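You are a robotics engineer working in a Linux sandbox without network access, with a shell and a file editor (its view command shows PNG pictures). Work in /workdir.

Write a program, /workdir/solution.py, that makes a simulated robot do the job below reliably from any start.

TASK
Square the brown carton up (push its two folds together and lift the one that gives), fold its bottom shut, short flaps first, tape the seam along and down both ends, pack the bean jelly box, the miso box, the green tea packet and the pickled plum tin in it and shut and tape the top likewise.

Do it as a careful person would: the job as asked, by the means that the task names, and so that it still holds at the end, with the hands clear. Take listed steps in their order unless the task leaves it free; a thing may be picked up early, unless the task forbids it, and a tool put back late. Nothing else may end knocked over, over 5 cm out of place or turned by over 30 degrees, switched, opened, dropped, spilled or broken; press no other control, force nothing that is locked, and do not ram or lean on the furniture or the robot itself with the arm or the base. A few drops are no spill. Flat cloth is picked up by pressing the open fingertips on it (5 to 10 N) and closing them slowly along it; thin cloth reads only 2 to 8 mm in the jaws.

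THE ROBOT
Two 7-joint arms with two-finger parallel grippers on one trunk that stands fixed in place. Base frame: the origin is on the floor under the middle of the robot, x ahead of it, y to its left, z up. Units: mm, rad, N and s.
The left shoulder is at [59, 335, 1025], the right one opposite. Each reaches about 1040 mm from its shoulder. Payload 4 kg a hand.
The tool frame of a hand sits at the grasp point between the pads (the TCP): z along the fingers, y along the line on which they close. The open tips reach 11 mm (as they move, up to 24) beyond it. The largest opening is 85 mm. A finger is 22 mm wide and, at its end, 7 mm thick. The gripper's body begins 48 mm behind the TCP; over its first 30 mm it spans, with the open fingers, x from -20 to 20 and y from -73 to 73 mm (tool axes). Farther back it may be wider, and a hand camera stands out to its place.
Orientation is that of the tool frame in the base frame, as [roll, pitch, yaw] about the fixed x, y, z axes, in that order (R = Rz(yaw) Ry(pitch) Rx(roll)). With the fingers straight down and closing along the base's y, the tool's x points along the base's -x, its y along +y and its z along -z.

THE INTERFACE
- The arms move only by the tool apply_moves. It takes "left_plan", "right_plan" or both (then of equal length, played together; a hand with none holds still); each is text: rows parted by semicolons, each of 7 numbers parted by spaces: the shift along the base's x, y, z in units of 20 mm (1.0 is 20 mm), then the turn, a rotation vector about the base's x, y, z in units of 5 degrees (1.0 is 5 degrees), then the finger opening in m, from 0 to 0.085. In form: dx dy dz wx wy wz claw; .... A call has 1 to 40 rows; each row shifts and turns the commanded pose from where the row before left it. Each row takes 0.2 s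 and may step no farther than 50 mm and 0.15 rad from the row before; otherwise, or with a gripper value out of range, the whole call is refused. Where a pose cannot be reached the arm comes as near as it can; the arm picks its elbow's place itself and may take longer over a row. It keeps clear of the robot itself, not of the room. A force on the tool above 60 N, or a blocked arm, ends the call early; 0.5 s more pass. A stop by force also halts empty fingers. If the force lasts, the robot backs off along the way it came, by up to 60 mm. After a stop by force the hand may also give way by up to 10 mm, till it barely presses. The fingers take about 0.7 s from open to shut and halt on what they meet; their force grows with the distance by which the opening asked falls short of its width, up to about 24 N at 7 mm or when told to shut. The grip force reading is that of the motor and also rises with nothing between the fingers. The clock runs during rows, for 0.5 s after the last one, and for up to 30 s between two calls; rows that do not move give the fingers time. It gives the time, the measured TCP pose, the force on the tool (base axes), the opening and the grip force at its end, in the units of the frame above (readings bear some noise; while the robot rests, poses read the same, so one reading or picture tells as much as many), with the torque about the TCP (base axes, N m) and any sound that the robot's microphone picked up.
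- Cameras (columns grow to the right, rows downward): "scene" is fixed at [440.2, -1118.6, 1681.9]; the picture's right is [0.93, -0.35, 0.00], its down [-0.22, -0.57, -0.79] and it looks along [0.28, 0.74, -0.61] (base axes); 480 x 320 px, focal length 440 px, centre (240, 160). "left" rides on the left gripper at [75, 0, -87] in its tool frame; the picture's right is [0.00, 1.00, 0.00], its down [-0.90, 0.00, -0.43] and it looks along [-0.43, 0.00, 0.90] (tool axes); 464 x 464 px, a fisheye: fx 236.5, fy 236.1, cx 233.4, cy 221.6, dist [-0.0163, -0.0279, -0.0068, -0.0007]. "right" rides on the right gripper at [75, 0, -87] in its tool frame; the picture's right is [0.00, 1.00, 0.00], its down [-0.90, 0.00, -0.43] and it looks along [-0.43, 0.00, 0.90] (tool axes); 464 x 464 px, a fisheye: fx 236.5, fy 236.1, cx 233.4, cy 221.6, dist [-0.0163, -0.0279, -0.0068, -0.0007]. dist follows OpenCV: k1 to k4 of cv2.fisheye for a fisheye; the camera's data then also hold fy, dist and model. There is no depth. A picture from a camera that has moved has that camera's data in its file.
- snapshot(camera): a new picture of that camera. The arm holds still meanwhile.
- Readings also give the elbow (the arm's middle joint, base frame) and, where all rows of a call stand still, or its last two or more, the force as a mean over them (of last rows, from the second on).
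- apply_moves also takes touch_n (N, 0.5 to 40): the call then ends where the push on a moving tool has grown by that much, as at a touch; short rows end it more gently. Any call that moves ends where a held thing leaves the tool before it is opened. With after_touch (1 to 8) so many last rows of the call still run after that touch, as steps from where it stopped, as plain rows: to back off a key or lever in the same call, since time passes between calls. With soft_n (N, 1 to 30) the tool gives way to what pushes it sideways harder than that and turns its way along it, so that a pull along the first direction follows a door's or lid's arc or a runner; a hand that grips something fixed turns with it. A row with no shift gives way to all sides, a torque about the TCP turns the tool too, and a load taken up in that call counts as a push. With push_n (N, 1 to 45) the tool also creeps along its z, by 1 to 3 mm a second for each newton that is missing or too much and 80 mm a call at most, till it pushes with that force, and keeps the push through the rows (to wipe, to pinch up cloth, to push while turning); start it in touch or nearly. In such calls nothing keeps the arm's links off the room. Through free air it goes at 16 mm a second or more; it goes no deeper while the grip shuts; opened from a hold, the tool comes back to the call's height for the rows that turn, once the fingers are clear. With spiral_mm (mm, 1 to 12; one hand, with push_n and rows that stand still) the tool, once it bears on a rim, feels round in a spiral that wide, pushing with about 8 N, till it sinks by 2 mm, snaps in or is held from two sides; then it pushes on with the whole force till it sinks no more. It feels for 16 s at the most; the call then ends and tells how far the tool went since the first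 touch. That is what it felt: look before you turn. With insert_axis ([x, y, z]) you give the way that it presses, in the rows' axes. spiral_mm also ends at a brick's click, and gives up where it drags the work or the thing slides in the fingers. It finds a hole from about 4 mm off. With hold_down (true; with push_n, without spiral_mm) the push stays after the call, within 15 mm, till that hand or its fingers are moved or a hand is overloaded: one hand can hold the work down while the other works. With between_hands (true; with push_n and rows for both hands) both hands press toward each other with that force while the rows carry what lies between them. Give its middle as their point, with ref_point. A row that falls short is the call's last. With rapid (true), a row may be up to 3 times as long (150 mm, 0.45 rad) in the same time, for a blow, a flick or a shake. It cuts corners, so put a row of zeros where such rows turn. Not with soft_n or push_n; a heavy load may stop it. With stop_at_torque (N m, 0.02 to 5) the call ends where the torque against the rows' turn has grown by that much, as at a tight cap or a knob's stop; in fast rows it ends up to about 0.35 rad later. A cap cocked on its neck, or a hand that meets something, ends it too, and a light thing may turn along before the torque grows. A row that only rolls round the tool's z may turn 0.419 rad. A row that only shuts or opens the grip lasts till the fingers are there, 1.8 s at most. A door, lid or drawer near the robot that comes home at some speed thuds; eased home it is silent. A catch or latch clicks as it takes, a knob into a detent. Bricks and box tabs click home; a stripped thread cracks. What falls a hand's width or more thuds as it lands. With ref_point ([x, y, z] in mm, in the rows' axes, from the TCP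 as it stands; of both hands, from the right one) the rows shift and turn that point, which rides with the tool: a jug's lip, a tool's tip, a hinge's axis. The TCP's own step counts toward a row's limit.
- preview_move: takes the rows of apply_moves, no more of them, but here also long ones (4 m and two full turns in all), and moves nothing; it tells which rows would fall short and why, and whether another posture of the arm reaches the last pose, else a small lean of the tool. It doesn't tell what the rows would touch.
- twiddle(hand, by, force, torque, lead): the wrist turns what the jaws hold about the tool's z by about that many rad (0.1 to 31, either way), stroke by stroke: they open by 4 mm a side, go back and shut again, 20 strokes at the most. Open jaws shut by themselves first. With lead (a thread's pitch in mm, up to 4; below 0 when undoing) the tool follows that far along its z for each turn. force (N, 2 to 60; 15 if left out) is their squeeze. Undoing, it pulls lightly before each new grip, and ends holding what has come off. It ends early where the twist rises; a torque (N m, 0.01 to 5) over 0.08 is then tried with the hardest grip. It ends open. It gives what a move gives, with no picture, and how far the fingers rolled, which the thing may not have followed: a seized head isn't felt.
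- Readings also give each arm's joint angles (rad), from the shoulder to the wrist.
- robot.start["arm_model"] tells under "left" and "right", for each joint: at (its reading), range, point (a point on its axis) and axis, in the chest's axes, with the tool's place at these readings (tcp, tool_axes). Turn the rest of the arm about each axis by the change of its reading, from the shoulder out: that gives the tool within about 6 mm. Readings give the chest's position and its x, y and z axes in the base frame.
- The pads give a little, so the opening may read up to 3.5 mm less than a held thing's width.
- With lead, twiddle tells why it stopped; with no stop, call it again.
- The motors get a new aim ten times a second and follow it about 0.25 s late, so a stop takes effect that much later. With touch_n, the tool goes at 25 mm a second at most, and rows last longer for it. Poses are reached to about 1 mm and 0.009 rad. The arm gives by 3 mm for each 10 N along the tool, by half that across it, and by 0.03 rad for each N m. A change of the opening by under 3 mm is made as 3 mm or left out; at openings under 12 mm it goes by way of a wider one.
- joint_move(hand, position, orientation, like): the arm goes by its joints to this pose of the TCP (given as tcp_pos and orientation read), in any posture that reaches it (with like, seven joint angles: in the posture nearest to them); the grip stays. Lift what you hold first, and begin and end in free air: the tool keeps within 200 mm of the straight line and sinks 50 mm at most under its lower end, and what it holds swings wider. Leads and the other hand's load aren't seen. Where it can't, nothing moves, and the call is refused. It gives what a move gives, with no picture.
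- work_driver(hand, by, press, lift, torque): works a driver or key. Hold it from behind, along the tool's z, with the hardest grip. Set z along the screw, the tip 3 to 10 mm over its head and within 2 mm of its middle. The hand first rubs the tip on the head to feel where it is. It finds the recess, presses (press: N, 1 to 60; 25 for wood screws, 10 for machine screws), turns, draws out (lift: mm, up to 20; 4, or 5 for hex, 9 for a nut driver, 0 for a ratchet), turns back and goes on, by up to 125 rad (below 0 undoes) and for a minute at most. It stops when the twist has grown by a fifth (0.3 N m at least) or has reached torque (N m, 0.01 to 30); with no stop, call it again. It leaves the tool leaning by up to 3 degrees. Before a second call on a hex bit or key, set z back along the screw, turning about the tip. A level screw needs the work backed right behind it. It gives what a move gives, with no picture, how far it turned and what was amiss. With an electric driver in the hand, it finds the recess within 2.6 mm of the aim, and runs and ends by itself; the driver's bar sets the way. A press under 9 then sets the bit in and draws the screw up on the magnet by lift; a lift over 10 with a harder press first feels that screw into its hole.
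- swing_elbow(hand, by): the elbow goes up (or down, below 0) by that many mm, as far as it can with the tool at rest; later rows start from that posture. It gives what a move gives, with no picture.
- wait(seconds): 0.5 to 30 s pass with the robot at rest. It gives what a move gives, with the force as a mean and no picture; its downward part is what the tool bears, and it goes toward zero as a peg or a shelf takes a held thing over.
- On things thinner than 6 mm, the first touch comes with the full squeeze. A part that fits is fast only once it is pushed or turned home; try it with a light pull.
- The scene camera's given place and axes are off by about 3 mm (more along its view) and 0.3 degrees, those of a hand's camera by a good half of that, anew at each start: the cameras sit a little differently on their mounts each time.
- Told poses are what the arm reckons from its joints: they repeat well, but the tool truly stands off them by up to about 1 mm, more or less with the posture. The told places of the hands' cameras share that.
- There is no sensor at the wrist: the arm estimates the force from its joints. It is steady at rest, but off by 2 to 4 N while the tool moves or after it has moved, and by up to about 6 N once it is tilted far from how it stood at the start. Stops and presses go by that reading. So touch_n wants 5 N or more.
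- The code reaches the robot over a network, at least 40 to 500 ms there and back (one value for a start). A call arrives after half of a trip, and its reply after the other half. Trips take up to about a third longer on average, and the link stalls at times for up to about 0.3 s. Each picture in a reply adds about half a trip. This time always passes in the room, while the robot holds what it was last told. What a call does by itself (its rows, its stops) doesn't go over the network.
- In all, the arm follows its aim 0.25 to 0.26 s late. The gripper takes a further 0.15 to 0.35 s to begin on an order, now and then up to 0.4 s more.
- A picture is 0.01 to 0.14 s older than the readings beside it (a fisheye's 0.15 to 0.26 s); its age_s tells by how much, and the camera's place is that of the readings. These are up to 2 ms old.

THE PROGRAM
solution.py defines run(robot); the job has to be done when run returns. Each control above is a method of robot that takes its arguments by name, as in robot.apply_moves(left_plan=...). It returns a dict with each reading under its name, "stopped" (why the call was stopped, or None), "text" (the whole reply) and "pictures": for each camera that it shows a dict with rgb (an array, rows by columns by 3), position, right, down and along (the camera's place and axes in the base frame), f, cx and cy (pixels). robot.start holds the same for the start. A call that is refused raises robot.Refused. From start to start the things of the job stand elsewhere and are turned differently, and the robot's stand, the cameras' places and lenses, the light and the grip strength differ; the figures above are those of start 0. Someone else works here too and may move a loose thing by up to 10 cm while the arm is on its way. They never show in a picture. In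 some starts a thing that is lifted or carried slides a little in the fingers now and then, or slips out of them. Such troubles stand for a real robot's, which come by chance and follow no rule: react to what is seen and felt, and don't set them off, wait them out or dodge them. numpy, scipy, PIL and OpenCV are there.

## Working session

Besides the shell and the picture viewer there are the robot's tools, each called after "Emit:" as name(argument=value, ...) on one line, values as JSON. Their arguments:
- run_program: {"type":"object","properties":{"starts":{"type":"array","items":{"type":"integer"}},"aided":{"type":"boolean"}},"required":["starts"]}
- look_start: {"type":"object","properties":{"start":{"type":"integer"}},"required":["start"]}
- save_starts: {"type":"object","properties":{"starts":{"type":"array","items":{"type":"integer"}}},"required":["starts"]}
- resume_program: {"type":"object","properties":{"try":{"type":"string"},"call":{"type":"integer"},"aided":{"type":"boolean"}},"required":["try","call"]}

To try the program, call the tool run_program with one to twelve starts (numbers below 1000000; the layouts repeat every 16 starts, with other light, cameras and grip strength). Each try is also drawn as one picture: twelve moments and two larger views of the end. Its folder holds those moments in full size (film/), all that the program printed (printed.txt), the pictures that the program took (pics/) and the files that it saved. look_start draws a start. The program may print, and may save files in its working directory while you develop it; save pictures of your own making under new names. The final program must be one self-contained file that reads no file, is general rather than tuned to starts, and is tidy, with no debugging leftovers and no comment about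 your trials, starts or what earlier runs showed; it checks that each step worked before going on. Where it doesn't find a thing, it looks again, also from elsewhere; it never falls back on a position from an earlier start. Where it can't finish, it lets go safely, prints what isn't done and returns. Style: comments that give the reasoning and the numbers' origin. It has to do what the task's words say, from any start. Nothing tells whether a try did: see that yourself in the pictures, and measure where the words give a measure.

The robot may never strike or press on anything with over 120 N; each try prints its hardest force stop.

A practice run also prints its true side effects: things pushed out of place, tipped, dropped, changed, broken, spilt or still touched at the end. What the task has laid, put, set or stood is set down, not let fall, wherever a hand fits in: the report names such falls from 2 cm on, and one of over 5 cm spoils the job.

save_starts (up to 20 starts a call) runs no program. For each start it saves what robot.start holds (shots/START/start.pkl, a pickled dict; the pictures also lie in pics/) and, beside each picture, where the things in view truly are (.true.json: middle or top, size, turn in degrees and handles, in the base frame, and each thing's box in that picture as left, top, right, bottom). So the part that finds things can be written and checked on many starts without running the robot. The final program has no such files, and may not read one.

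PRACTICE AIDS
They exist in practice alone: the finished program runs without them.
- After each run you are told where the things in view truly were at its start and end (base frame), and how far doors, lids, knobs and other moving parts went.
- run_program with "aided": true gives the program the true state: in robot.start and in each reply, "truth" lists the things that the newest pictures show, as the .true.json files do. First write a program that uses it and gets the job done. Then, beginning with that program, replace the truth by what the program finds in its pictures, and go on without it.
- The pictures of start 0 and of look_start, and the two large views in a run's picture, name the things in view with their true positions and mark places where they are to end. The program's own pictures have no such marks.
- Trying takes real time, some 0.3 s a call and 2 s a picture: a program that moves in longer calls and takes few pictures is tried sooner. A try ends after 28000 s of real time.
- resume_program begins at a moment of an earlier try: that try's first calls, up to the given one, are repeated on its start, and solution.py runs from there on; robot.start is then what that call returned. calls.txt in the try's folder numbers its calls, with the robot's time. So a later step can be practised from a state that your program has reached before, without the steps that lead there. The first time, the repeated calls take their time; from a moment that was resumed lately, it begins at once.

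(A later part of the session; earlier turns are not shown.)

```bash
cd /workdir; cat dev/overlay.py; cat dev/build.py; cat dev/truth.py; cat tmp/x_tape2.py; cat dev/sub.py
```

```text
# ================= DEV OVERLAY =================
import pickle, time, json, base64, traceback
np.set_printoptions(precision=1, suppress=True, linewidth=220)
_log=open('log.txt','w') if not globals().get('MOCK') else None
def log(*a):
    s=' '.join(str(x) for x in a)
    if _log: _log.write(s+'\n'); _log.flush()
    else: LOG.append(s)
A=lambda *a:np.array(a,float)
_call=Bot.call
def call(self,control,**kw):
    q0=np.round(self.joints(kw['hand']),2).tolist() if 'hand' in kw else 0
    try: _call(self,control,**kw)
    except Slipped: self.n+=1; log('   SLIPPED at call',self.n,control,self.last['stopped'],{h:(self.place(h),self.gap(h)) for h in HANDS}); raise
    except Exception as e: log('   REFUSED',control,str(e)[:60],kw.get('hand'),q0,np.round(kw.get('like',0),2).tolist()); raise
    self.n=getattr(self,'n',0)+1
    known=('clock','left_','right_','chest','left joints','right joints','stops so far')
    ex=' | '.join(l.split('; the commanded')[0] for l in self.last['text'].split('\n') if l and not l.startswith(known))
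    if control=='joint_move':
        e=np.abs(self.joints(kw['hand'])-kw['like']).max()
        if e>.35 or self.last['stopped']: log('   jm',kw['hand'],'off by %.2f'%e,q0,np.round(kw['like'],2).tolist(),np.round(self.joints(kw['hand']),2).tolist(),ex[:150])
    elif control=='apply_moves': self.ex=getattr(self,'ex','')+ex
Bot.call=call
_go=Bot.go
def drift(b):
    now={t['name']:A(*t['centre']) for t in b.last.get('truth',[]) if t['name'].endswith(' wall')}; old=getattr(b,'walls',{}); c=b.job.carton
    d=[now[n]-old[n] for n in now if n in old]; b.walls=now
    fl=[int(t['now']) for t in b.last.get('truth',[]) if 'flap' in t['name'] and 3<t.get('now',0)<89] if b.tag in('fold','edge') else ''
    return (' C%s'%np.round(max(d,key=norm)@c.axes).astype(int) if d and c and b.k in(5,6,7,15,16,17) and max(map(norm,d))>2.5 else '')+(' fl%s'%fl if fl else '')
def go(self,ways,*a,**kw):
    self.ex=''
    try: return _go(self,ways,*a,**kw)
    finally:
        if VERBOSE and (getattr(self,'tag','') not in('','near','leave') or self.ex or max(norm(self.place(h)-ways[h][-1].place) for h in ways)>3): log('  %3d %5.0f %-9s'%(self.n,self.last['clock'],getattr(self,'tag','')[:9]),' '.join('%s e%s F%s g%.0f%s'%(h[0].upper(),np.round(self.place(h)-ways[h][-1].place).astype(int),np.round(self.force(h)).astype(int),self.gap(h),self.qd.get(h,'')) for h in ways),drift(self),self.ex.replace('heard: ','').replace(', ',' ')[:130])
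        self.tag=''; self.qd={}
Bot.go=go; Bot.qd={}
_play=Bot.play
def play(self,plan,*st,**kw):
    st=[s_ for s_ in st if s_ in plan.stages]
    if not st: return False
    if len(st)>1 and set(st[:-1])&set(FILM):
        for s_ in st: r=play(self,plan,s_,**kw)
        return r
    self.tag='+'.join(st); r=_play(self,plan,*st,**kw)
    k=max(i for i,s in enumerate(plan.stages) if s in st)
    for h in [kw['only']] if kw.get('only') else plan.ways:
        d=np.abs(self.joints(h)-plan.joints[h][k]).max()
        if d>.25: log('      joints of',h,'off plan by %.2f'%d,np.round(self.joints(h),2).tolist(),np.round(plan.joints[h][k],2).tolist())
    if set(st)&set(FILM): self.job.film(st)
    return r
Bot.play=play
def explain(p,bot):
    out=[]; name=lambda k:next(s for s in p.stages[k:] if s)+str(k)
    if not p.best:
        for h,way in p.ways.items():
            arm=bot.arms[h]; sc=np.minimum(1,np.min([arm.stretch(q.place+q.press,q.tool) for q in way],0)); t=[h,'reach',int((sc>.05).sum())]
            for k in range(len(way)):
                al=np.flatnonzero(sc>.05)
                if not len(al): break
                c,r,w=p.placed(arm,h,k,al); v=(distance(c,p.solids[k])-r)/w; sc[al]=np.minimum(sc[al],v.min(1)); n=int((sc>.05).sum())
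                if n<.6*len(al):
                    i=v.min(1).argmax(); j=v[i].argmin(); t+=[name(k),n,'b%s s%d'%(arm.hand(way[k].gap)[j,:3].astype(int),np.argmin([distance(c[i,j][None],x[None])[0] for x in p.solids[k]]))]
            out.append(' '.join(map(str,t)))
        return ' ; '.join(out)
    B={}
    for h,way in p.ways.items():
        arm=bot.arms[h]; i=p.best[h]; B[h]=[]
        for k,q in enumerate(way):
            c,sz=arm.body(p.joints[h][k][None],q.gap); c=c[0]; B[h].append((c,sz)); v=(distance(c,p.solids[k])-sz[:,0])/sz[:,1]; j=v.argmin()
            bn=lambda j:'link%d'%j if j<len(LINKS) else str(arm.hand(q.gap)[j-len(LINKS),:3].astype(int))
            out+=[(v[j],'%s %s %s s%d'%(h[0],name(k),bn(j),np.argmin([distance(c[j][None],x[None])[0] for x in p.solids[k]]))),(arm.stretch((q.place+q.press)[i],q.tool[i]),h[0]+' reach '+name(k)),(arm.ease(p.joints[h][k][None],h in p.through)[0],h[0]+' ease '+name(k)+str(np.round(p.joints[h][k],1)))]
            still=([bot.balls(OTHER[h])]+[b for f,b in p.other.items() if f<=k])[-1]
            if len(p.ways)==1 and still is not None:
                v=(distance_to_balls(c,still)-8-sz[:,0])/sz[:,1]; out.append((v.min(),'%s still %s %s'%(h[0],name(k),bn(v.argmin()))))
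    if len(B)==2:
        for k,((c,s_),(d,t)) in enumerate(zip(B['left'],B['right'])):
            v=(cdist(c,d)-s_[:,:1]-t[:,0]-8)/np.maximum(s_[:,1:],t[:,1]); i,j=np.unravel_index(v.argmin(),v.shape); out.append((v.min(),'apart %s %s-%s'%(name(k),'link%d'%i if i<8 else bot.arms['left'].hand(p.ways['left'][k].gap)[i-8,:3].astype(int),'link%d'%j if j<8 else bot.arms['right'].hand(p.ways['right'][k].gap)[j-8,:3].astype(int))))
    seen=set(); r=[]
    for v,t in sorted(out):
        key=t[:5] if t.split()[1] in('reach','ease','still') or t.startswith('apart') else t[0]
        if key not in seen and len(r)<3 and v<1: seen.add(key); r.append('%.2f %s'%(v,t))
    return ' ; '.join(r)
_choose=Plan.choose
def choose(self,bot):
    _choose(self,bot); t='%.2f'%self.score if self.best else 'reach'
    if self.parent or self.count>1000: bot.tried[-1]+='>'+t; bot.plans[-1]=max(self,bot.plans[-1],key=lambda p:p.merit)
    else: bot.tried.append(t); bot.plans.append(self)
    return self
Plan.choose=choose
_best=best_plan
def best_plan(bot,what,plans,*a):
    bot.tried=[]; bot.plans=[]; t=time.time()
    try: p=_best(bot,what,plans,*a)
    except Trouble:
        log(' PLAN FAIL',what,bot.tried)
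        for q in bot.plans[:6]: log('      why:',explain(q,bot))
        raise
    d=lambda h:(lambda z:'%s az%d ln%d'%(h[0],bearing(-z),np.degrees(np.arccos(-z[2]))))(p.ways[h][len(p.stages)//2].tool[p.best[h]][:,2])
    if what!='stand back' or p.score<.7: log(' plan',what,'=%.2f'%p.score,' '.join(bot.tried),'%.0fs'%(time.time()-t),[d(h) for h in p.ways])
    if p.score<.7: log('      why:',explain(p,bot))
    bot.plan=p; return p
def record(self,cam):
    b=self.bot; b.cur={t['name']:t for t in b.last.get('truth',[])}
    if b.n!=b.Tn+1: b.T={}
    b.Tn=b.n; b.T.update(b.cur)
    pickle.dump(dict(n=b.n,cam=cam,step=self.stepname,pic={k:v for k,v in b.last['pictures'][cam].items() if k!='rgb'},jpg=cv2.imencode('.png',b.last['pictures'][cam]['rgb'])[1],truth=b.cur,
        q={h:b.joints(h) for h in HANDS},gap={h:b.gap(h) for h in HANDS},state=state(self)),open('shot%03d.pkl'%b.n,'wb')); return b.cur
def snap(self,cam): self.bot.call('snapshot',camera=cam); return record(self,cam)
_view=Scene.view
def view(self,hand): v=_view(self,hand); record(self,hand); return v
Scene.view=view
def flaps_text(T):
    return ' '.join('%s=%g'%(''.join(w[:2] for w in n.split()[2:]),t['now']) for n,t in T.items() if 'now' in t and (n.endswith('left wall') or 'flap' in n and abs(t['now'])>.9))
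def film(self,st):
    T=snap(self,'scene'); c=truth_carton(T); o=''
    if c is not None:
        c=renamed(c,self.carton); d=(c.centre-self.carton.centre)@self.carton.axes; o='off %s %s'%(np.round(d).astype(int),np.round(np.degrees(rotvec(self.carton.axes.T@c.axes))).astype(int))
    log('      ##',flaps_text(T),o)
Job.film=film
def truth_carton(T,old=None):
    from scipy.optimize import least_squares
    P={n[13:]:t for n,t in T.items() if n.startswith('brown carton ') and 'pivot' in t}; names=('front','left','back','right')
    if len(P)<3 or not any('wall' in n for n in P) or not any('flap' in n for n in P): return None
    w=next(n for n in P if 'wall' in n); skew=P[w]['now']; skew=180-skew if w=='back wall' else skew
    flaps=np.array([[P.get('%s %s flap'%(n,m),{}).get('now',np.nan) for n in names] for m in('bottom','top')],float)
    def res(x):
        c=Carton(x[:3],Rotation.from_rotvec(x[3:]).as_matrix(),skew); r=[]
        for n,t in P.items():
            i=names.index(n.split()[0]); mid,out,_,_=c.wall(i)
            if 'wall' in n: r+=[mid+out*CARD/2-t['centre'],(-c.axes[:,2]-t['axis'])*100]
            else:
                e=int('top' in n); r+=[c.flap(i,e)[0]+out*CARD/2-t['pivot'],(np.cross(out,c.axes[:,2])*(2*e-1)-t['axis'])*100]
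        return np.concatenate(r)
    up=-unit(A(*P[w]['axis'])); o=np.cross(up,[.3,.5,.81])
    f=min((least_squares(res,np.r_[P[w]['centre'],rotvec(frame(up,turn(up,a)@o))],max_nfev=15) for a in(0,120,240)),key=lambda f:f.cost)
    if np.abs(f.fun).max()>4: log('   truth fit residual',np.abs(f.fun).max())
    return Carton(f.x[:3],Rotation.from_rotvec(f.x[3:]).as_matrix(),skew,flaps)
def renamed(c,old):
    """the same carton in the naming nearest to old"""
    best=None
    for sa,su in itertools.product((1,-1),repeat=2):
        al,up=c.axes[:,0]*sa,c.axes[:,2]*su; ax=np.column_stack([al,np.cross(up,al),up]); f=c.flaps[::su]
        f=f[:,[0 if sa*su>0 else 2,1 if sa>0 else 3,2 if sa*su>0 else 0,3 if sa>0 else 1]]
        o=Carton(c.centre,ax,c.skew if su>0 else 180-c.skew,f); s=np.trace(ax.T@old.axes)
        if best is None or s>best[0]: best=s,o
    o=best[1]; o.flaps=np.where(np.isnan(o.flaps),old.flaps,o.flaps); return o
def change(a,b): return norm(a.centre-b.centre),np.degrees(norm(rotvec(a.axes@b.axes.T)))
def true_thing(name,t):
    c=A(*t['centre'])
    return Thing(GUN if 'gun' in name else TRAY if 'tray' in name else name,c,turn(Z,t['yaw'])@turn(Y,t['tilt']))
def vs_truth(self,t):
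    T=self.bot.T; I=lambda v:np.round(v).astype(int)
    if t.name=='carton':
        c=truth_carton(T)
        if c is None: return '(no truth)',0
        c=renamed(c,t); e=t.centre-c.centre; a=np.degrees(norm(rotvec(t.axes@c.axes.T))); df=np.abs(np.clip(c.flaps,-5,90)-np.clip(t.flaps,-5,90)).max()
        return 'err %s %.0fdeg skew %.1f/%.1f'%(I(e),a,t.skew,c.skew)+(' flaps %s/%s'%(I(t.flaps).tolist(),I(c.flaps).tolist()) if df>5 else ''),max(norm(e)/4.5,a/2,abs(t.skew-c.skew)/2,df/8)
    x=T.get({GUN:'red tape gun',TRAY:'green tray'}.get(t.name,t.name))
    if not x: return '(no truth)',0
    e=t.centre-x['centre']; a=wrap(bearing(t.axes[:,0])-x['yaw'],360 if t.name==GUN else .01 if t.name==TIN else 180)
    return 'err %s %.0fdeg tilt %g'%(I(e),a,x['tilt']),max(norm(e)/4.5,abs(a)/3)
_find=find
def find(*a):
    t,f=_find(*a); JOB[0].bot.fit='%.2f/%.0f/%.1f'%(f.support,f.worth,f.grasp)
    if not f.convincing(): log('      unconvincing',t.name,'call',JOB[0].bot.n,JOB[0].bot.fit,vs_truth(JOB[0],t)[0])
    return t,f
JOB=[]
def watch(name,which):
    f=getattr(Scene,name)
    def g(self,*a,**k):
        old=which(self,*a); r=f(self,*a,**k); t=which(self,*a); txt,bad=vs_truth(self,t); d=change(t,old)
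        if bad>1 or d[0]>6 or d[1]>3 or name=='see_flaps': log('   %s%s %s call %d moved %.0fmm %.0fdeg %s %s'%('!!'*int(bad>2),name,t.name,self.bot.n,*d,txt,self.bot.fit))
        return r
    setattr(Scene,name,g)
def held_gun(self,*a):
    b=self.bot; ax=b.tool('right')@self.grip[1].T; return Thing(GUN,b.place('right')-ax@self.grip[0],ax)
_grip=Scene.see_grip
def see_grip(self):
    r=_grip(self); t=self.bot.T.get('red tape gun'); g=self.grip
    log('   grip call %d place %s slant %.0f stayed %s centre err %s'%(self.bot.n,g[0],np.degrees(np.arctan2(-g[1][2,2],g[1][0,2])),r,t and np.round((held_gun(self).centre-t['centre'])@held_gun(self).axes))); return r
_survey=Scene.survey
def survey(self):
    _survey(self); r=self.room; log('room',r.corner,r.yaw,self.greys)
    for t in [self.carton,*self.things.values()]:
        txt,bad=vs_truth(self,t)
        if bad>1: log('   survey',t.name,txt)
if not MOCK:
    watch('see_carton',lambda s,*a:s.carton); watch('see_flaps',lambda s,*a:s.carton); watch('see_thing',lambda s,n,*a:s.things[n]); Scene.see_grip=see_grip; Scene.survey=survey
def state(job):
    def plain(o):
        if isinstance(o,(Carton,Thing,Room,Pose)): return ('@',type(o).__name__,plain(o.__dict__))
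        if isinstance(o,dict): return {k:plain(v) for k,v in o.items()}
        return o
    return plain({**{k:v for k,v in job.__dict__.items() if k not in('bot','folds')},'_told':job.bot.told,'_carry':job.bot.carrying,'_n':job.bot.n})
def restore(job,s):
    def back(o):
        if isinstance(o,tuple) and len(o)==3 and isinstance(o[0],str) and o[0]=='@':
            x=object.__new__(globals()[o[1]]); x.__dict__.update(back(o[2])); return x
        if isinstance(o,dict): return {k:back(v) for k,v in o.items()}
        return o
    s=back(s); b=job.bot; b.told,b.carrying,b.n=s.pop('_told'),s.pop('_carry'),s.pop('_n'); job.__dict__.update(s); job.hold_gun(s.get('grip'))
_init,_steps,_run=Job.__init__,Job.steps,run
def init(job,robot):
    first=0
    if RESUME: first,s,start=pickle.loads(base64.b64decode(RESUME)); robot.start.update(start)
    _init(job,robot); b=job.bot; b.n=0; b.job=job; b.T={}; b.Tn=-1; b.fit=''; b.first=first; JOB[:]=[job]; job.stepname=''
    if RESUME: restore(job,s)
def save(job,k,name=None):
    if not MOCK: pickle.dump((k,state(job),{x:job.bot.robot.start[x] for x in('arm_model','chest position','chest axes')}),open('state%02d.pkl'%(name or k),'wb'))
AFTER={}
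def steps(job):
    def wrapped(k,name,step):
        def f():
            b=job.bot; again=job.stepname==name and getattr(b,'k',-1)==k; b.k=k
            if not again: save(job,k)
            log('== %d %s  call %d  t=%.0f%s'%(k,name,b.n,b.last['clock'],' AGAIN'*again)); job.stepname=name
            try: step()
            except Exception as e:
                log('FAILED',k,name,'call',b.n,repr(e)[:200],'' if isinstance(e,Trouble) else traceback.format_exc()[-700:]); b.fails=getattr(b,'fails',0)+1; save(job,k,50+b.fails)
                if MOCK: raise RuntimeError
                raise
            if k==1: log('   spot',job.spot,job.seam)
            if k in AFTER and not MOCK: AFTER[k](job)
        return name,f
    return [wrapped(k,*s) for k,s in enumerate(_steps(job))][job.bot.first:LAST+1]
Job.__init__,Job.steps=init,steps
print=lambda *a:log('PRINT',*a)
def run(robot):
    try: _run(robot)
    except Exception:
        if not MOCK: log('CRASH',traceback.format_exc()[-500:])
        return
    job=JOB[0]; b=job.bot; save(job,min(LAST,98)+1); log('== END call %d t=%.0f'%(b.n,b.last['clock']),{w:b.heard.count(w) for w in('rip','snap')})

_route=find_route
def find_route(arm,start,goal,*a):
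    r=_route(arm,start,goal,*a)
    if r is None: log('   no route',np.round(start,2).tolist(),np.round(goal,2).tolist())
    return r
import sys,glob,base64,argparse,pickle,py_compile
def source(): return ''.join(open(f).read() for f in sorted(glob.glob('/workdir/src/*.py')))
def dev(last=99,truth=True,resume='',film=(),verbose=True,mock=False,extra=''):
    return source()+'\nLAST=%d; TRUTH=%r; RESUME=%r; FILM=%r; VERBOSE=%r; MOCK=%r; LOG=[]\n'%(last,truth,resume,tuple(film),verbose,mock)+open('/workdir/dev/overlay.py').read()+extra
if __name__=='__main__':
    a=argparse.ArgumentParser(); a.add_argument('--final',action='store_true'); a.add_argument('--last',type=int,default=99); a.add_argument('--see',action='store_true'); a.add_argument('--resume',nargs=2); a.add_argument('--film',default=''); a.add_argument('--extra'); a=a.parse_args()
    r=''
    if a.resume:
        rr=a.resume[0].split('_'); d=glob.glob('/workdir/runs/%03d_*%s'%(int(rr[0]),'start'+rr[1] if rr[1:] else ''))[0]; raw=open(d+'/state%02d.pkl'%int(a.resume[1]),'rb').read(); r=base64.b64encode(raw).decode(); print(d.split('/')[-1],'call',pickle.loads(raw)[1]['_n'])
    open('/workdir/solution.py','w').write(source() if a.final else dev(a.last,not a.see,r,a.film.split(','),extra=open(a.extra).read() if a.extra else ''))
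    py_compile.compile('/workdir/solution.py',doraise=True)

# ---- truth-based survey (dev only)
def truth_survey(self):
    st=self.bot.robot.start; T={t['name']:t for t in st['truth']}; self.bot.T=T
    room=self.room=find_room([View(p) for p in st['pictures'].values()])
    flat=Carton(room.corner,np.column_stack([room.leftward,Z,room.deep]),2)
    self.carton=renamed(truth_carton(T),flat)
    for n,t in T.items():
        if n in GOODS or n in('red tape gun','green tray'):
            th=true_thing(n,t); self.things[th.name]=th
    log('room',room.corner,room.yaw,self.carton.centre,self.carton.axes[:,0],list(self.things))
def wall_now(T):
    for n,t in T.items():
        if n.startswith('brown carton') and n.endswith('left wall'): return t['now']
def truth_now(self,ok):
    b=self.bot; T={t['name']:t for t in b.last.get('truth',[])}
    for cam in ('scene','right','left'):
        if ok(T): break
        b.call('snapshot',camera=cam); T.update({t['name']:t for t in b.last.get('truth',[])})
    return T
def t_carton(self,*rivals):
    T=truth_now(self,lambda T:truth_carton(T) is not None); c=truth_carton(T)
    if c is not None:
        c=renamed(c,self.carton); d=change(c,self.carton)
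        if d[0]>6 or d[1]>3: log('   carton moved %s %.0fdeg skew %.1f'%(np.round((c.centre-self.carton.centre)@c.axes),d[1],c.skew))
        self.true_flaps=c.flaps; self.carton=c.but(flaps=self.carton.flaps).resting()
    return True
def t_flaps(self,walls):
    names=('front','left','back','right'); self.bot.call('snapshot',camera=self.nearest(self.carton.centre)[0]); t_carton(self)
    f=self.carton.flaps.copy(); f[1,walls]=self.true_flaps[1,walls]; self.carton=self.carton.but(flaps=f); log('   flaps',f[1],'skew %.1f'%self.carton.skew); return f[1,walls].min()
def t_thing(self,name,hand):
    n={GUN:'red tape gun',TRAY:'green tray'}.get(name,name); T=truth_now(self,lambda T:n in T)
    if n in T: self.things[name]=true_thing(n,T[n])
    return True
def t_survey(self):
    truth_survey(self); room=self.room
    if GUN not in self.things:
        c,self.carton=self.carton,None; self.look_at('right',room.corner+room.deep*180-room.leftward*950); self.carton=c; t_thing(self,GUN,'right')
def use_truth():
    Job.survey,Job.see_carton,Job.see_flaps,Job.see_thing=t_survey,t_carton,t_flaps,t_thing

# ---- truth-based survey (dev only)
def truth_survey(self):
    st=self.bot.robot.start; T={t['name']:t for t in st['truth']}; self.bot.T=T
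    room=self.room=find_room([View(p) for p in st['pictures'].values()])
    flat=Carton(room.corner,np.column_stack([room.leftward,Z,room.deep]),2)
    self.carton=renamed(truth_carton(T),flat)
    for n,t in T.items():
        if n in GOODS or n in('red tape gun','green tray'):
            th=true_thing(n,t); self.things[th.name]=th
    log('room',room.corner,room.yaw,self.carton.centre,self.carton.axes[:,0],list(self.things))
def wall_now(T):
    for n,t in T.items():
        if n.startswith('brown carton') and n.endswith('left wall'): return t['now']
def truth_now(self,ok):
    b=self.bot; T={t['name']:t for t in b.last.get('truth',[])}
    for cam in ('scene','right','left'):
        if ok(T): break
        b.call('snapshot',camera=cam); T.update({t['name']:t for t in b.last.get('truth',[])})
    return T
def t_carton(self,*rivals):
    T=truth_now(self,lambda T:truth_carton(T) is not None); c=truth_carton(T)
    if c is not None:
        c=renamed(c,self.carton); d=change(c,self.carton)
        if d[0]>6 or d[1]>3: log('   carton moved %s %.0fdeg skew %.1f'%(np.round((c.centre-self.carton.centre)@c.axes),d[1],c.skew))
        self.true_flaps=c.flaps; self.carton=c.but(flaps=self.carton.flaps).resting()
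    return True
def t_flaps(self,walls):
    names=('front','left','back','right'); self.bot.call('snapshot',camera=self.nearest(self.carton.centre)[0]); t_carton(self)
    f=self.carton.flaps.copy(); f[1,walls]=self.true_flaps[1,walls]; self.carton=self.carton.but(flaps=f); log('   flaps',f[1],'skew %.1f'%self.carton.skew); return f[1,walls].min()
def t_thing(self,name,hand):
    n={GUN:'red tape gun',TRAY:'green tray'}.get(name,name); T=truth_now(self,lambda T:n in T)
    if n in T: self.things[name]=true_thing(n,T[n])
    return True
def t_survey(self):
    truth_survey(self); room=self.room
    if GUN not in self.things:
        c,self.carton=self.carton,None; self.look_at('right',room.corner+room.deep*180-room.leftward*950); self.carton=c; t_thing(self,GUN,'right')
def use_truth():
    Job.survey,Job.see_carton,Job.see_flaps,Job.see_thing=t_survey,t_carton,t_flaps,t_thing
use_truth()
def gun_state(self):
    b=self.bot; t=next((t for t in b.last.get('truth',[]) if t['name']=='red tape gun'),None); C=self.carton.axes
    e=(b.place('right')-b.told['right'].place)@C; s='e%s F%s T%s g%.1f r%s'%(np.round(e).astype(int),np.round(b.force('right')@C).astype(int),np.round(A(*b.last['right_wrist_torque'])@C,1),b.gap('right'),np.round(np.degrees(rotvec(b.tool('right')@b.told['right'].tool.T))@C,1))
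    if t:
        d=(A(*t['handles'][0])-t['centre'])@C; h=held_gun(self); U=h.axes[:,0]@C
        s+=' | tilt%d lean%.0f(%.0f) sw%.0f cen%s err%s'%(t['tilt'],np.degrees(np.arctan2(-d[0],d[2])),np.degrees(np.arctan2(U[0],-U[2])),np.degrees(np.arcsin(d[1]/norm(d))),np.round((t['centre']-self.carton.centre)@C).astype(int),np.round((t['centre']-h.centre)@h.axes).astype(int))
    return s
def tape_x(self):
    global VERBOSE
    if not self.grip: self.take_gun()
    bot=self.bot; self.see_carton(); solids,far=self.around(),self.carton.axes[:,0]
    for _ in range(2):
        plan=best_plan(bot,'tape the seam',[(plan_tape,self.carton,self.grip,self.holding,solids)],0.45)
        bot.begin(plan,solids)
        if self.see_grip(): break
    log('first/middle/last',[round(lo+(hi-lo)*plan.draws[k][plan.best['right']]) for k,(lo,hi) in enumerate(((-25,8),(0,40),(54,59)))],'grip force',bot.last['right_finger_force'])
    VERBOSE=False; log('start',gun_state(self))
    try: self.roll(plan,'up',-far)
    except Trouble as e: log('up',e)
    log('up',gun_state(self)); snap(self,'right')
    on=plan.poses('on')['right']; on=on[:4]+[Pose(*between((a.place,a.tool),(b.place,b.tool),1,1)[1](t),0) for a,b in zip(on[3:],on[4:]) for t in (.5,1)]
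    for k,p in enumerate(on):
        since=len(bot.heard); bot.go({'right':[p]},step=6,angle=.05); log(k,bot.n,bot.heard[since:],gun_state(self))
        if k in(3,5,7,11): snap(self,'right'); snap(self,'left')
Job.tape=tape_x
def sub(f,a,b,n=1):
    f=f if '/' in f else __import__('glob').glob('/workdir/src/%s*'%f)[0]
    s=open(f).read(); assert s.count(a)>=1,(f,a[:80]); open(f,'w').write(s.replace(a,b) if n==0 else s.replace(a,b,n))
def span(f,a,z,b):
    """replace from the start of a up to (not including) z"""
    f=f if '/' in f else __import__('glob').glob('/workdir/src/%s*'%f)[0]
    s=open(f).read(); i=s.index(a); j=s.index(z,i+1) if z else len(s); open(f,'w').write(s[:i]+b+s[j:])
```

```bash
cd /workdir; ls runs | tail -8; tail -32 runs/068*/log.txt | cut -c1-220; grep -n "ROLLER\|HANDLE_Y\|GUN_BALLS" src/30_things.py | head -20
```

```text
066_start403
066_start407
066_start413
067_start406
067_start407
067_start412
067_start413
068_start407
== 7 tape the bottom  call 112  t=328
 plan take the tape gun =1.00 1.00 1s ['r az-180 ln30']
  116   339 hover     R e[0 0 0] F[1 0 0] g51  
  117   342 on        R e[1 0 0] F[ 1  0 -1] g51  
  119   348 up        R e[0 0 1] F[ 1  1 -5] g22  
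   grip call 120 place [-47.6 -18.    0.1] slant 49 stayed False centre err [-3.  0. -2.]
 plan tape the seam =0.77 0.77 2s ['r az-161 ln60', 'l az79 ln46']
   grip call 130 place [-47.6 -18.   -3.6] slant 48 stayed True centre err [-3.  1.  1.]
first/middle/last [-9, 18, 59] grip force 21.1
start e[0 0 0] F[-1  1 -4] T[-0.1 -0.4 -0.2] g22.1 r[ 0.  -0.2 -0. ] | tilt90 lean2(-9) sw0 cen[221  -3 138] err[ 3 -1 -1]
up e[ 5 -2  1] F[ 5  1 -6] T[-0.1 -1.3 -0. ] g22.7 r[-0.  -1.9 -0.3] | tilt89 lean5(-7) sw0 cen[189  -4 177] err[ 3  1 -1]
0 138 [] e[ 2 -1  1] F[ 2  0 -3] T[-0.1 -0.9  0. ] g22.7 r[-0.1 -0.7 -0. ] | tilt89 lean4(-8) sw1 cen[192  -3 186] err[ 3  1 -1]
1 139 [] e[ 0 -1  0] F[ 0  0 -6] T[ 0.  -0.4 -0.1] g22.1 r[-0.   0.1 -0.2] | tilt90 lean4(-7) sw0 cen[186  -3 193] err[ 3 -1 -1]
2 140 ['rip'] e[ 0 -1  1] F[ 2  1 -3] T[ 0.2 -0.7 -0.1] g22.1 r[ 0.3 -0.8 -0. ] | tilt90 lean7(-4) sw0 cen[177  -3 196] err[ 3  0 -1]
3 141 [] e[ 5 -1  7] F[6 2 4] T[ 0.1 -1.3 -0. ] g22.1 r[ 0.7 -2.  -0.4] | tilt90 lean11(-0) sw-0 cen[167  -3 199] err[ 4  0 -1]
4 144 [] e[5 0 7] F[8 2 5] T[ 0.1 -1.5 -0. ] g23.0 r[ 1.1 -2.7 -0.7] | tilt90 lean17(3) sw-1 cen[155  -3 203] err[ 3  2 -1]
5 145 [] e[5 0 7] F[7 3 4] T[ 0.2 -1.5 -0.1] g25.3 r[ 0.9 -2.8 -0.4] | tilt88 lean22(6) sw1 cen[142  -3 206] err[2 5 0]
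6 148 [] e[ 4 -1  6] F[6 2 4] T[ 0.1 -1.5 -0.1] g28.2 r[ 0.6 -2.5 -0.3] | tilt86 lean27(9) sw0 cen[126  -4 208] err[ 1  7 -1]
7 149 [] e[ 3 -1  4] F[7 2 3] T[-0.2 -1.6 -0. ] g30.1 r[ 0.5 -2.4 -0.1] | tilt83 lean32(11) sw1 cen[111  -4 209] err[1 9 0]
8 152 [] e[-1  0  8] F[2 1 8] T[-0.2 -1.  -0.1] g27.5 r[ 0.2 -1.3 -0. ] | tilt83 lean32(13) sw3 cen[ 87  -5 214] err[0 8 1]
9 153 [] e[-1  0  8] F[3 2 9] T[-0.3 -0.7  0.1] g25.0 r[ 0.6 -1.5  0.1] | tilt84 lean32(16) sw4 cen[ 68  -5 214] err[1 5 2]
10 154 [] e[-1  0  7] F[2 2 8] T[-0.1 -0.7  0.2] g25.0 r[ 0.5 -1.4  0.1] | tilt83 lean33(18) sw4 cen[ 51  -4 213] err[2 4 2]
11 155 [] e[-2  0  6] F[2 2 8] T[-0.2 -0.8  0. ] g25.0 r[ 0.6 -1.4  0.3] | tilt83 lean35(20) sw4 cen[ 36  -5 213] err[1 4 2]
PRINT The carton is packed, and taped shut at both ends.
== END call 157 t=407 {'rip': 4, 'snap': 0}
107:GUN_HEIGHT, HANDLE_Y = 29.0, -18.0
109:ROLLER, ROLLER_RADIUS = np.array([142.0, -50.5, 0.0]), 12.0
110:HANDLE = block((130, 22, 34), (-88, HANDLE_Y, 0))
111:GUN_BALLS = np.array(
112:    [(x, HANDLE_Y, 0, 17, 15) for x in (-138, -108, -78)]
114:    + [(*ROLLER[:2], z, 0, 4) for z in (-22, 0, 22)]
```

```bash
cd /workdir; for s in 401 402 403 405 406 407 408 410 411 412 413 415; do echo "--- $s"; awk '/^==/{k=$2} k==7||k==17' runs/065_start$s/log.txt 2>/dev/null | grep -E "on  |along|cut|plan tape|FAILED|grip call" | sed -E 's/[0-9.>-]*>[0-9.>-]*//g' | cut -c1-170; done
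```

```text
--- 401
  131   382 on        R e[0 1 0] F[1 1 2] g50 
   grip call 134 place [-53.4 -18.    6.1] slant 53 stayed False centre err [ 2.  1. -6.]
 plan tape the seam =1.00 1.00 10s ['r az-151 ln65', 'l az100 ln50']
   grip call 138 place [-51.4 -18.    1.8] slant 52 stayed True centre err [ 0.  1. -3.]
  146   421 on        R e[ 0 -1  4] F[2 1 4] g22 L e[ 1 -1 13] F[-2  2 18] g63 heard: rip, rip, rip, ripheard: rip
  150   435 along     R e[1 0 1] F[ 2  1 -4] g22 L e[ 0  0 12] F[-4  2 21] g0 heard: rip, rip, rip, rip
  160   446 cut       R e[-2  2  0] F[-3  4 -4] g22 L e[ 2 -2 12] F[ 1 -1 17] g0 heard: snap
  355   968 on        R e[ 0 -1  0] F[1 2 1] g50 
   grip call 358 place [-49.9 -18.    5. ] slant 61 stayed True centre err [ 0.  0. -3.]
 plan tape the seam =0.93  9s ['r az-148 ln68', 'l az93 ln54']
FAILED 17 tape the top call 361 Slipped('it slipped out of the fingers') 
  369  1009 on        R e[0 0 0] F[0 3 1] g50 
   grip call 372 place [-48.2 -18.    1.7] slant 59 stayed True centre err [ 1.  1. -2.]
 plan tape the seam =1.00 1.00 5s ['r az-149 ln67', 'l az90 ln55']
   grip call 376 place [-47.1 -18.    0.7] slant 59 stayed True centre err [-1.  1. -1.]
  384  1045 on        R e[ 0 -1  5] F[3 2 1] g22 L e[ 1  0 11] F[ 0  5 25] g64 heard: rip, rip, rip, rip, rip
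  388  1059 along     R e[-2 -1  1] F[ 1  1 -4] g22 L e[ 0  0 12] F[-4  5 22] g0 heard: rip, rip, rip, rip, rip
  398  1070 cut       R e[-6  2  1] F[-4  5 -4] g22 L e[ 1 -1 12] F[-1  3 20] g0 heard: snap
--- 402
  172   617 on        R e[0 0 0] F[1 1 1] g50 
   grip call 175 place [-52.2 -18.   -0.3] slant 48 stayed False centre err [ 1.  0. -2.]
 plan tape the seam =0.80  51s ['r az-164 ln62', 'l az89 ln43']
   grip call 184 place [-55.1 -18.    7. ] slant 51 stayed True centre err [ 3.  1. -8.]
  192   690 on        R e[ 0 -1  6] F[ 3 -2  3] g22 L e[ 1 -1 13] F[-1  4 18] g64 heard: rip, rip, rip, rip, rip
  196   704 along     R e[0 1 0] F[ 1 -1 -2] g22 L e[ 1  0 12] F[-5  5 16] g0 heard: rip, rip, rip, rip
  206   718 cut       R e[-4  3 -1] F[-3  5 -3] g22 L e[ 3 -1 12] F[-1  2 15] g0 heard: snap
  421  1364 on        R e[0 0 0] F[-1  0  1] g51 
   grip call 424 place [-53.2 -18.   -1.5] slant 49 stayed False centre err [ 1.  2. -2.]
 plan tape the seam =1.00 1.00 5s ['r az-162 ln59', 'l az93 ln52']
   grip call 432 place [-53.7 -18.    4. ] slant 47 stayed False centre err [ 2.  0. -6.]
 plan tape the seam =1.00 1.00 4s ['r az-168 ln63', 'l az92 ln66']
   grip call 434 place [-53.3 -18.    4.1] slant 47 stayed True centre err [ 2.  1. -6.]
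  442  1426 on        R e[0 0 4] F[0 0 5] g22 L e[ 2  0 11] F[-1  6 15] g63 heard: rip, rip, rip, ripheard: rip
  445  1439 along     R e[0 1 2] F[ 1  0 -3] g22 L e[ 0  0 10] F[-4  6 14] g0 heard: rip, rip, rip, rip
  455  1453 cut       R e[-3  3  0] F[-2  3 -6] g22 L e[ 1 -1 10] F[-2  4 13] g0 heard: snap
--- 403
--- 405
  140   512 on        R e[0 0 0] F[ 1 -2  0] g50 
   grip call 143 place [-54. -18.   4.] slant 51 stayed False centre err [ 0.  0. -4.]
 plan tape the seam =0.71  62s ['r az-163 ln63', 'l az96 ln59']
   grip call 152 place [-54.5 -18.    1.3] slant 51 stayed True centre err [ 0.  1. -2.]
  160   590 on        R e[0 1 5] F[-1 -3  4] g22 L e[ 0 -1 13] F[ 0  4 21] g62 heard: rip, rip, rip, ripheard: rip
  164   605 along     R e[0 1 0] F[ 0 -2 -4] g22 L e[ 0  0 13] F[-4  6 21] g0 heard: rip, rip, rip, rip
  174   620 cut       R e[-4  4  0] F[-3  2 -5] g22 L e[ 2 -1 13] F[-2  2 20] g0 heard: snap
  368  1245 on        R e[0 0 1] F[ 0  0 -1] g50 
   grip call 371 place [-54.2 -18.    3.2] slant 49 stayed False centre err [-1.  0. -4.]
 plan tape the seam =1.00 1.00 2s ['r az-167 ln63', 'l az87 ln64']
   grip call 380 place [-52.3 -18.   -2.1] slant 48 stayed True centre err [-2. -0.  0.]
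  388  1304 on        R e[-1  0  4] F[ 1 -3  4] g22 L e[ 2 -1 12] F[ 1  3 19] g63 heard: rip, rip, rip, ripheard: rip
  391  1319 along     R e[-1  0  1] F[-1 -4 -5] g22 L e[ 0  0 12] F[-5  6 18] g0 heard: rip, rip, rip, rip
  401  1333 cut       R e[-4  3  0] F[-3  3 -2] g22 L e[ 1 -2 12] F[-1  4 18] g0 heard: snap
--- 406
  150   445 on        R e[0 0 1] F[-1  0 -3] g50 
   grip call 153 place [-51.2 -18.   -2.8] slant 47 stayed False centre err [-3.  0. -0.]
 plan tape the seam =1.00 1.00 4s ['r az-166 ln58', 'l az97 ln64']
   grip call 161 place [-52.7 -18.    3.3] slant 49 stayed True centre err [-1.  1. -5.]
  168   495 on        R e[1 1 9] F[ 0 -3  6] g22 L e[-1 -2 12] F[ 1  5 16] g63 heard: rip
  172   510 along     R e[-1  1  2] F[-3  0 -7] g22 L e[ 0  1 13] F[-3  9 20] g0 heard: snap
  182   521 cut       R e[-3  2  1] F[-4  4 -7] g24 L e[ 1 -1 12] F[-2  6 17] g0 heard: snap
  380  1061 on        R e[0 1 1] F[ 0 -1 -2] g50 
   grip call 383 place [-52.2 -18.   -2.3] slant 48 stayed False centre err [-3. -0. -2.]
 plan tape the seam =1.00 1.00 3s ['r az-163 ln58', 'l az91 ln60']
   grip call 392 place [-52.3 -18.    0.1] slant 49 stayed True centre err [-3.  1. -3.]
  399  1109 on        R e[ 2 -1  8] F[ 2 -1  4] g22 L e[ 2  0 11] F[ 2  6 16] g64 heard: rip, rip, rip
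  403  1125 along     R e[0 0 0] F[-2  0 -7] g22 L e[ 0  0 11] F[-4  7 15] g0 heard: snap
FAILED 17 tape the top call 421 Trouble("the tape did not stick to the carton's end") 
 plan tape the seam =1.00 1.00 6s ['r az-165 ln61', 'l az91 ln56']
   grip call 430 place [-53.3 -18.    2.4] slant 68 stayed False centre err [-4.  1. -1.]
      why: 0.18 r reach cut51 ; 0.29 apart along37 [  7 -55 -63]-[136  12  83] ; 0.33 r ease down49[ 0.5  1.1 -1.   2.4  2.5  2.   1.6]
FAILED 17 tape the top call 430 NoWay('no way to tape the seam') 
      why: 0.18 r reach cut51 ; 0.20 apart down49 [  7 -55 -63]-[106 -52  62] ; 0.26 r ease down49[ 0.5  1.1 -1.   2.4  2.5  2.   1.6]
FAILED 17 tape the top call 430 NoWay('no way to tape the seam') 
      why: 0.18 r reach cut53 ; 0.20 r ease down50[ 0.5  1.1 -1.   2.4  2.5  2.   1.6] ; 0.22 apart cut51 [  7 -55 -63]-[106 -52  62]
FAILED 17 tape the top call 430 NoWay('no way to tape the seam') 
   grip call 432 place [-53.4 -18.    3.4] slant 68 stayed True centre err [-4.  1. -2.]
   grip call 441 place [-59.3 -18.   -0.7] slant 51 stayed False centre err [-1.  1. -2.]
   grip call 443 place [-58.3 -18.   -2.3] slant 51 stayed True centre err [-3. -0. -2.]
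--- 407
  193   688 on        R e[0 1 0] F[2 1 0] g51 
   grip call 196 place [-51.9 -18.   -1.7] slant 50 stayed False centre err [-4.  0. -2.]
 plan tape the seam =0.91  7s ['r az-159 ln60', 'l az82 ln38']
   grip call 204 place [-52.3 -18.   -4.6] slant 50 stayed True centre err [-3.  0.  0.]
  211   742 on        R e[-2  1  5] F[1 0 3] g24 L e[ 1  0 13] F[-3  0 16] g64 heard: rip
  215   757 along     R e[0 1 0] F[ 1  2 -5] g22 L e[ 0  0 13] F[-6  3 19] g0 heard: snap
  225   769 cut       R e[-3  3 -1] F[ 0  4 -7] g24 L e[ 1 -1 13] F[-4  1 18] g0 heard: snap
  420  1339 on        R e[0 0 0] F[2 0 0] g50 
   grip call 423 place [-50.  -18.   -4.1] slant 49 stayed False centre err [-4. -0.  0.]
 plan tape the seam =1.00 1.00 3s ['r az-161 ln62', 'l az92 ln47']
   grip call 432 place [-51.4 -18.   -5. ] slant 49 stayed True centre err [-3.  1.  2.]
  440  1394 on        R e[1 0 8] F[1 0 3] g22 L e[ 2 -1 12] F[-3  1 20] g64 heard: rip, rip, rip
  444  1408 along     R e[0 1 1] F[-1  2 -5] g22 L e[ 1 -1 12] F[-7  2 19] g0 heard: rip, rip, rip, rip, rip
  454  1421 cut       R e[-2  3  1] F[-5  4 -4] g26 L e[ 3 -2 12] F[-4  0 17] g0 heard: snap
--- 408
--- 410
  117   401 on        R e[0 0 0] F[ 2 -1  1] g50 
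  126   421 on        R e[-1  0  1] F[ 0 -1  1] g50 
   grip call 129 place [-51.2 -18.   -3.7] slant 48 stayed False centre err [-4.  1.  0.]
 plan tape the seam =0.83  54s ['r az-145 ln56', 'l az86 ln56']
   grip call 136 place [-52.7 -18.   -0.3] slant 49 stayed True centre err [-2. -1. -3.]
  143   491 on        R e[ 0  0 10] F[ 3 -3  5] g22 L e[ 2 -1 12] F[-2 -3 22] g64 heard: rip, snap, rip
  147   507 along     R e[0 1 1] F[ 2 -1 -4] g22 L e[ 0  0 11] F[-4  0 20] g0 heard: snap
FAILED 7 tape the bottom call 165 Trouble("the tape did not stick to the carton's end") 
 plan tape the seam =0.90  73s ['r az-146 ln57', 'l az91 ln55']
   grip call 173 place [-38.3 -18.   -0.2] slant 87 stayed False centre err [-4. -3.  2.]
 plan tape the seam =0.85  22s ['r az-121 ln87', 'l az97 ln44']
FAILED 7 tape the bottom call 179 Slipped('it slipped out of the fingers') 
FAILED 7 tape the bottom call 194 NoWay('no way to take the tape gun') 
--- 411
--- 412
--- 413
--- 415
  131   404 on        R e[0 0 0] F[-1  0 -2] g50 
   grip call 134 place [-53.6 -18.   -0.5] slant 49 stayed False centre err [-1.  1. -2.]
 plan tape the seam =0.76  46s ['r az-166 ln60', 'l az98 ln66']
   grip call 143 place [-53.4 -18.   -3.6] slant 49 stayed True centre err [-0. -1.  0.]
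  150   472 on        R e[0 1 7] F[ 0 -2  3] g22 L e[ 1 -2 13] F[-2  3 18] g63 heard: rip, rip, rip, rip, rip
  154   486 along     R e[-1  0  1] F[-1 -1 -4] g22 L e[ 1  0 11] F[-5  4 18] g0 heard: rip, rip, rip, rip, rip
  164   498 cut       R e[-3  4  0] F[-2  2 -7] g22 L e[ 2 -2 12] F[-3  1 17] g0 heard: snap
```

```bash
cd /workdir; cat src/90_run.py; sed -n 1,135p src/40_planner.py; sed -n 100,118p src/30_things.py
```

```text
def run(robot):
    job = Job(robot)
    steps = job.steps()
    for k, (name, step) in enumerate(steps):
        if not job.manage(name, step):
            job.give_up()
            print("Not done: %s." % "; ".join(name for name, _ in steps[k:]))
            return
    print("The carton is packed, and taped shut at both ends.")


# ---------------------------------------------------------------------------------------
# Planning. A score of 1 means that every ball has the room it wants, 0 that one touches.
# ---------------------------------------------------------------------------------------

GOOD, PASSABLE = 0.7, 0.3


def fittest(score):
    """Which candidates pass; if hardly any do, those that come nearest, so that better ones can be bred from them."""
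    return np.argsort(-score, kind="stable")[:max(12, (score > 0.05).sum())]


class Plan:
    """Many candidate ways for one or both hands through the same stages, of which one is chosen.

    fill(plan, *arguments) draws the free choices and adds the stages. Given a parent, the
    choices are drawn near to those of its best candidates.
    """

    def __init__(self, fill, arguments, random, count, parent=None, spread=0.0):
        self.random, self.count, self.parent, self.spread = random, count, parent, spread
        self.draws, self.stages, self.solids, self.ways, self.cost = [], [], [], {}, {}
        self.other = {}     # from which pose on a resting arm will be where (as balls), if not where it is
        self.busy = ()      # hands that are at work already, and so must go on from their present posture
        self.through = ()   # hands whose wrist has to pass through straight, which it does with the elbow well out
        self.correction = np.eye(3), 0 * Z, 0 * Z
        self.score, self.merit, self.best, self.joints, self.elite = -99.0, -99.0, {}, {}, []
        fill(self, *arguments)

    def some(self, low, high):
        draw = self.random.uniform(0, 1, self.count)
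        if self.parent:
            bred = np.resize(self.parent.draws[len(self.draws)][self.parent.elite], self.count)
            draw = np.clip(bred + self.random.normal(0, self.spread, self.count) * (np.arange(self.count) > 1), 0, 0.999)
        self.draws.append(draw)
        return low + (high - low) * draw

    def any(self, *choices):
        return np.array(choices)[self.some(0, len(choices)).astype(int)]

    def add(self, stage, solids, **poses):
        """Appends a pose for each hand (one left out stays), with poses between for the checks."""
        full = lambda a, *shape: np.broadcast_to(a, (self.count, *shape))
        poses = {h: Pose(full(p.place, 3), full(p.tool, 3, 3), p.gap, full(p.press, 3)) for h, p in poses.items()}
        poses = {**{h: way[-1] for h, way in self.ways.items()}, **poses}
        lines = {h: between((way[-1].place, way[-1].tool), (poses[h].place, poses[h].tool), 32, 0.3)
                 for h, way in self.ways.items()}
        parts = max([n for n, _ in lines.values()], default=1)
        for k in range(1, parts + 1):
            for hand, pose in poses.items():
                self.ways.setdefault(hand, []).append(Pose(*lines[hand][1](k / parts), pose.gap) if k < parts else pose)
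            self.stages.append(stage if k == parts else None)
            self.solids.append(solids)

    def poses(self, *stages):
        """The chosen poses of these stages, for each hand."""
        return {h: [Pose(p.place[self.best[h]] + p.press[self.best[h]], p.tool[self.best[h]], p.gap).carried(*self.correction)
                    for p, stage in zip(way, self.stages) if stage in stages] for h, way in self.ways.items()}

    def follow(self, planned, seen):
        """Moves the plan with a thing that isn't quite where it was planned for. Tells whether that will do."""
        self.correction = seen.axes @ planned.axes.T, planned.centre, level(seen.centre, planned.centre[2])
        return near(planned, seen)

    def outcome(self):
        spin, start, end = self.correction
        return self.result.turned(spin, end + spin @ (self.result.centre - start))

    def placed(self, arm, hand, k, which):
        """The hand's balls at the kth pose of some candidates: centres, radius and room."""
        pose, balls = self.ways[hand][k], arm.hand(self.ways[hand][k].gap)
        return pose.place[which, None] + balls[:, :3] @ flip(pose.tool[which]), balls[:, 3], balls[:, 4]

    def shortlist(self, arm, hand, now, still):
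        """One hand's best (bonus, score, candidate, postures); still is the resting arm's balls, if any."""
        def room(k, centres, radius, wanted):
            free = np.hstack([distance(centres[:, part], self.solids[k], (radius + wanted)[part].max())
                              for part in np.array_split(np.arange(len(radius)), 1 + len(radius) // 30)])
            balls = [still] + [balls for first, balls in self.other.items() if first <= k]
            if balls[-1] is not None:
                free = np.minimum(free, distance_to_balls(centres, balls[-1]) - 8)
            return ((free - radius) / wanted).min(1)

        way, cost = self.ways[hand], self.cost.get(hand, 0) + np.zeros(self.count)
        score = np.minimum(1, np.min([arm.stretch(p.place + p.press, p.tool) for p in way], 0))
        top = fittest(score)
        if score.max() < -1.5:
            return []
        for k in range(len(way)):
            score[top] = np.minimum(score[top], room(k, *self.placed(arm, hand, k, top)))
            top = top[fittest(score[top])]
        top = top[np.argsort(cost[top] - score[top])[:40]]

        # Postures for the first pose: from the present one, and from seeds all over the joints' ranges.
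        seeds = 1 if hand in self.busy else max(20, 120 // len(top))
        which = np.repeat(top, seeds)
        q = self.random.uniform(arm.low, arm.high, (len(which), 7))
        q[:, 0], q[:, 1], q[:, 3] = q[:, 0] * 0.6, np.abs(q[:, 1]) * 0.7, np.abs(q[:, 3])
        for k in range(min(seeds, 5)):
            q[k::seeds] = now + self.random.normal(0, 0.15 * k, (len(top), 7))
        if self.parent and seeds > 1:
            q[5::seeds] = self.parent.joints[hand][0]
        q = wrap(arm.track(q, way[0].place[which], way[0].tool[which], 22, 1e-3)[0], 2 * np.pi)
        score, path = score[which], np.zeros((len(which), 0, 7))
        for k, pose in enumerate(way):
            q, error, points = arm.track(q, pose.place[which], pose.tool[which], 3)
            links = arm.links(points)
            own = norm(links[:, :3, None] - self.placed(arm, hand, k, which)[0][:, None, ::3]).min((1, 2))
            score = np.min([score, 2 - error / 2, arm.ease(q, k and hand in self.through), (own - 75) / 40,
                            arm.spare(points, pose.place[which]) / 2, room(k, links, LINKS[:, 3], LINKS[:, 4])], 0)
            if not k and hand not in self.busy:     # what joint_move has to get to
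                score = np.minimum(score, (arm.elbow_rise(points) - 20) / 40)
            alive = fittest(score)
            q, which, score, path = q[alive], which[alive], score[alive], np.hstack([path, q[:, None]])[alive]
        # An elbow that is high and on its own side leaves the most freedom for the steps to come.
        elbow = (points[alive, 3] - arm.shoulder) @ vec(0, 0.4 * SIDE[hand], 1)
        if hand in self.through:
            elbow = 3 * np.minimum(SIDE[hand] * (arm.forward(path[:, 0])[2][:, 3] - arm.shoulder)[:, 1], 260)
        travel = np.abs(path[:, 0] - now).max(1) + 2 * (path[:, 0, 5] * now[5] < 0)     # a wrist that flips swings wide
        bonus = elbow / 2000 - cost[which] - 0.05 * travel
        chosen = []
        for i in np.argsort(-score - bonus):
            if len(chosen) < 60 and sum(c[2] == which[i] for c in chosen) < 2:
                chosen.append((bonus[i], score[i], which[i], path[i]))
        return chosen

    def choose(self, bot):
        hands = list(self.ways)
        still = bot.balls(OTHER[hands[0]]) if len(hands) == 1 else None
        lists = []
        for hand in hands:
            lists.append(self.shortlist(bot.arms[hand], hand, bot.joints(hand), still))
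            if not lists[-1]:
    return np.vstack([block((diameter, diameter * np.tan(np.pi / 2 / count), height), centre, k * 180 / count) for k in range(count)])


GUN, TRAY, TRAY_FLOOR = "tape gun", "tray", 4.0
JELLY, MISO, TEA, TIN = GOODS = ("bean jelly box", "miso box", "green tea packet", "pickled plum tin")

# The tape gun's frame: x from the handle to the head, z up as it lies on its side, 29 mm above the table.
GUN_HEIGHT, HANDLE_Y = 29.0, -18.0
ROLL, ROLL_RADIUS = np.array([38.0, 9.0, 0.0]), 54.0
ROLLER, ROLLER_RADIUS = np.array([142.0, -50.5, 0.0]), 12.0
HANDLE = block((130, 22, 34), (-88, HANDLE_Y, 0))
GUN_BALLS = np.array(
    [(x, HANDLE_Y, 0, 17, 15) for x in (-138, -108, -78)]
    + [(*(ROLL + heading(a) * (ROLL_RADIUS - 14))[:2], z, 14, 6) for a in range(0, 360, 40) for z in (-15, 15)]
    + [(*ROLLER[:2], z, 0, 4) for z in (-22, 0, 22)]
    + [(x, y, z, r, 2) for x, y, r in ((128, -27, 0), (105, -30, 8)) for z in (-22, 22)], float)

# For each thing: the blocks that it fills, and, with their colours, those by which it is known in pictures.
SHAPES = {name: (block(size), [(block(size), colour)]) for name, size, colour in (
```

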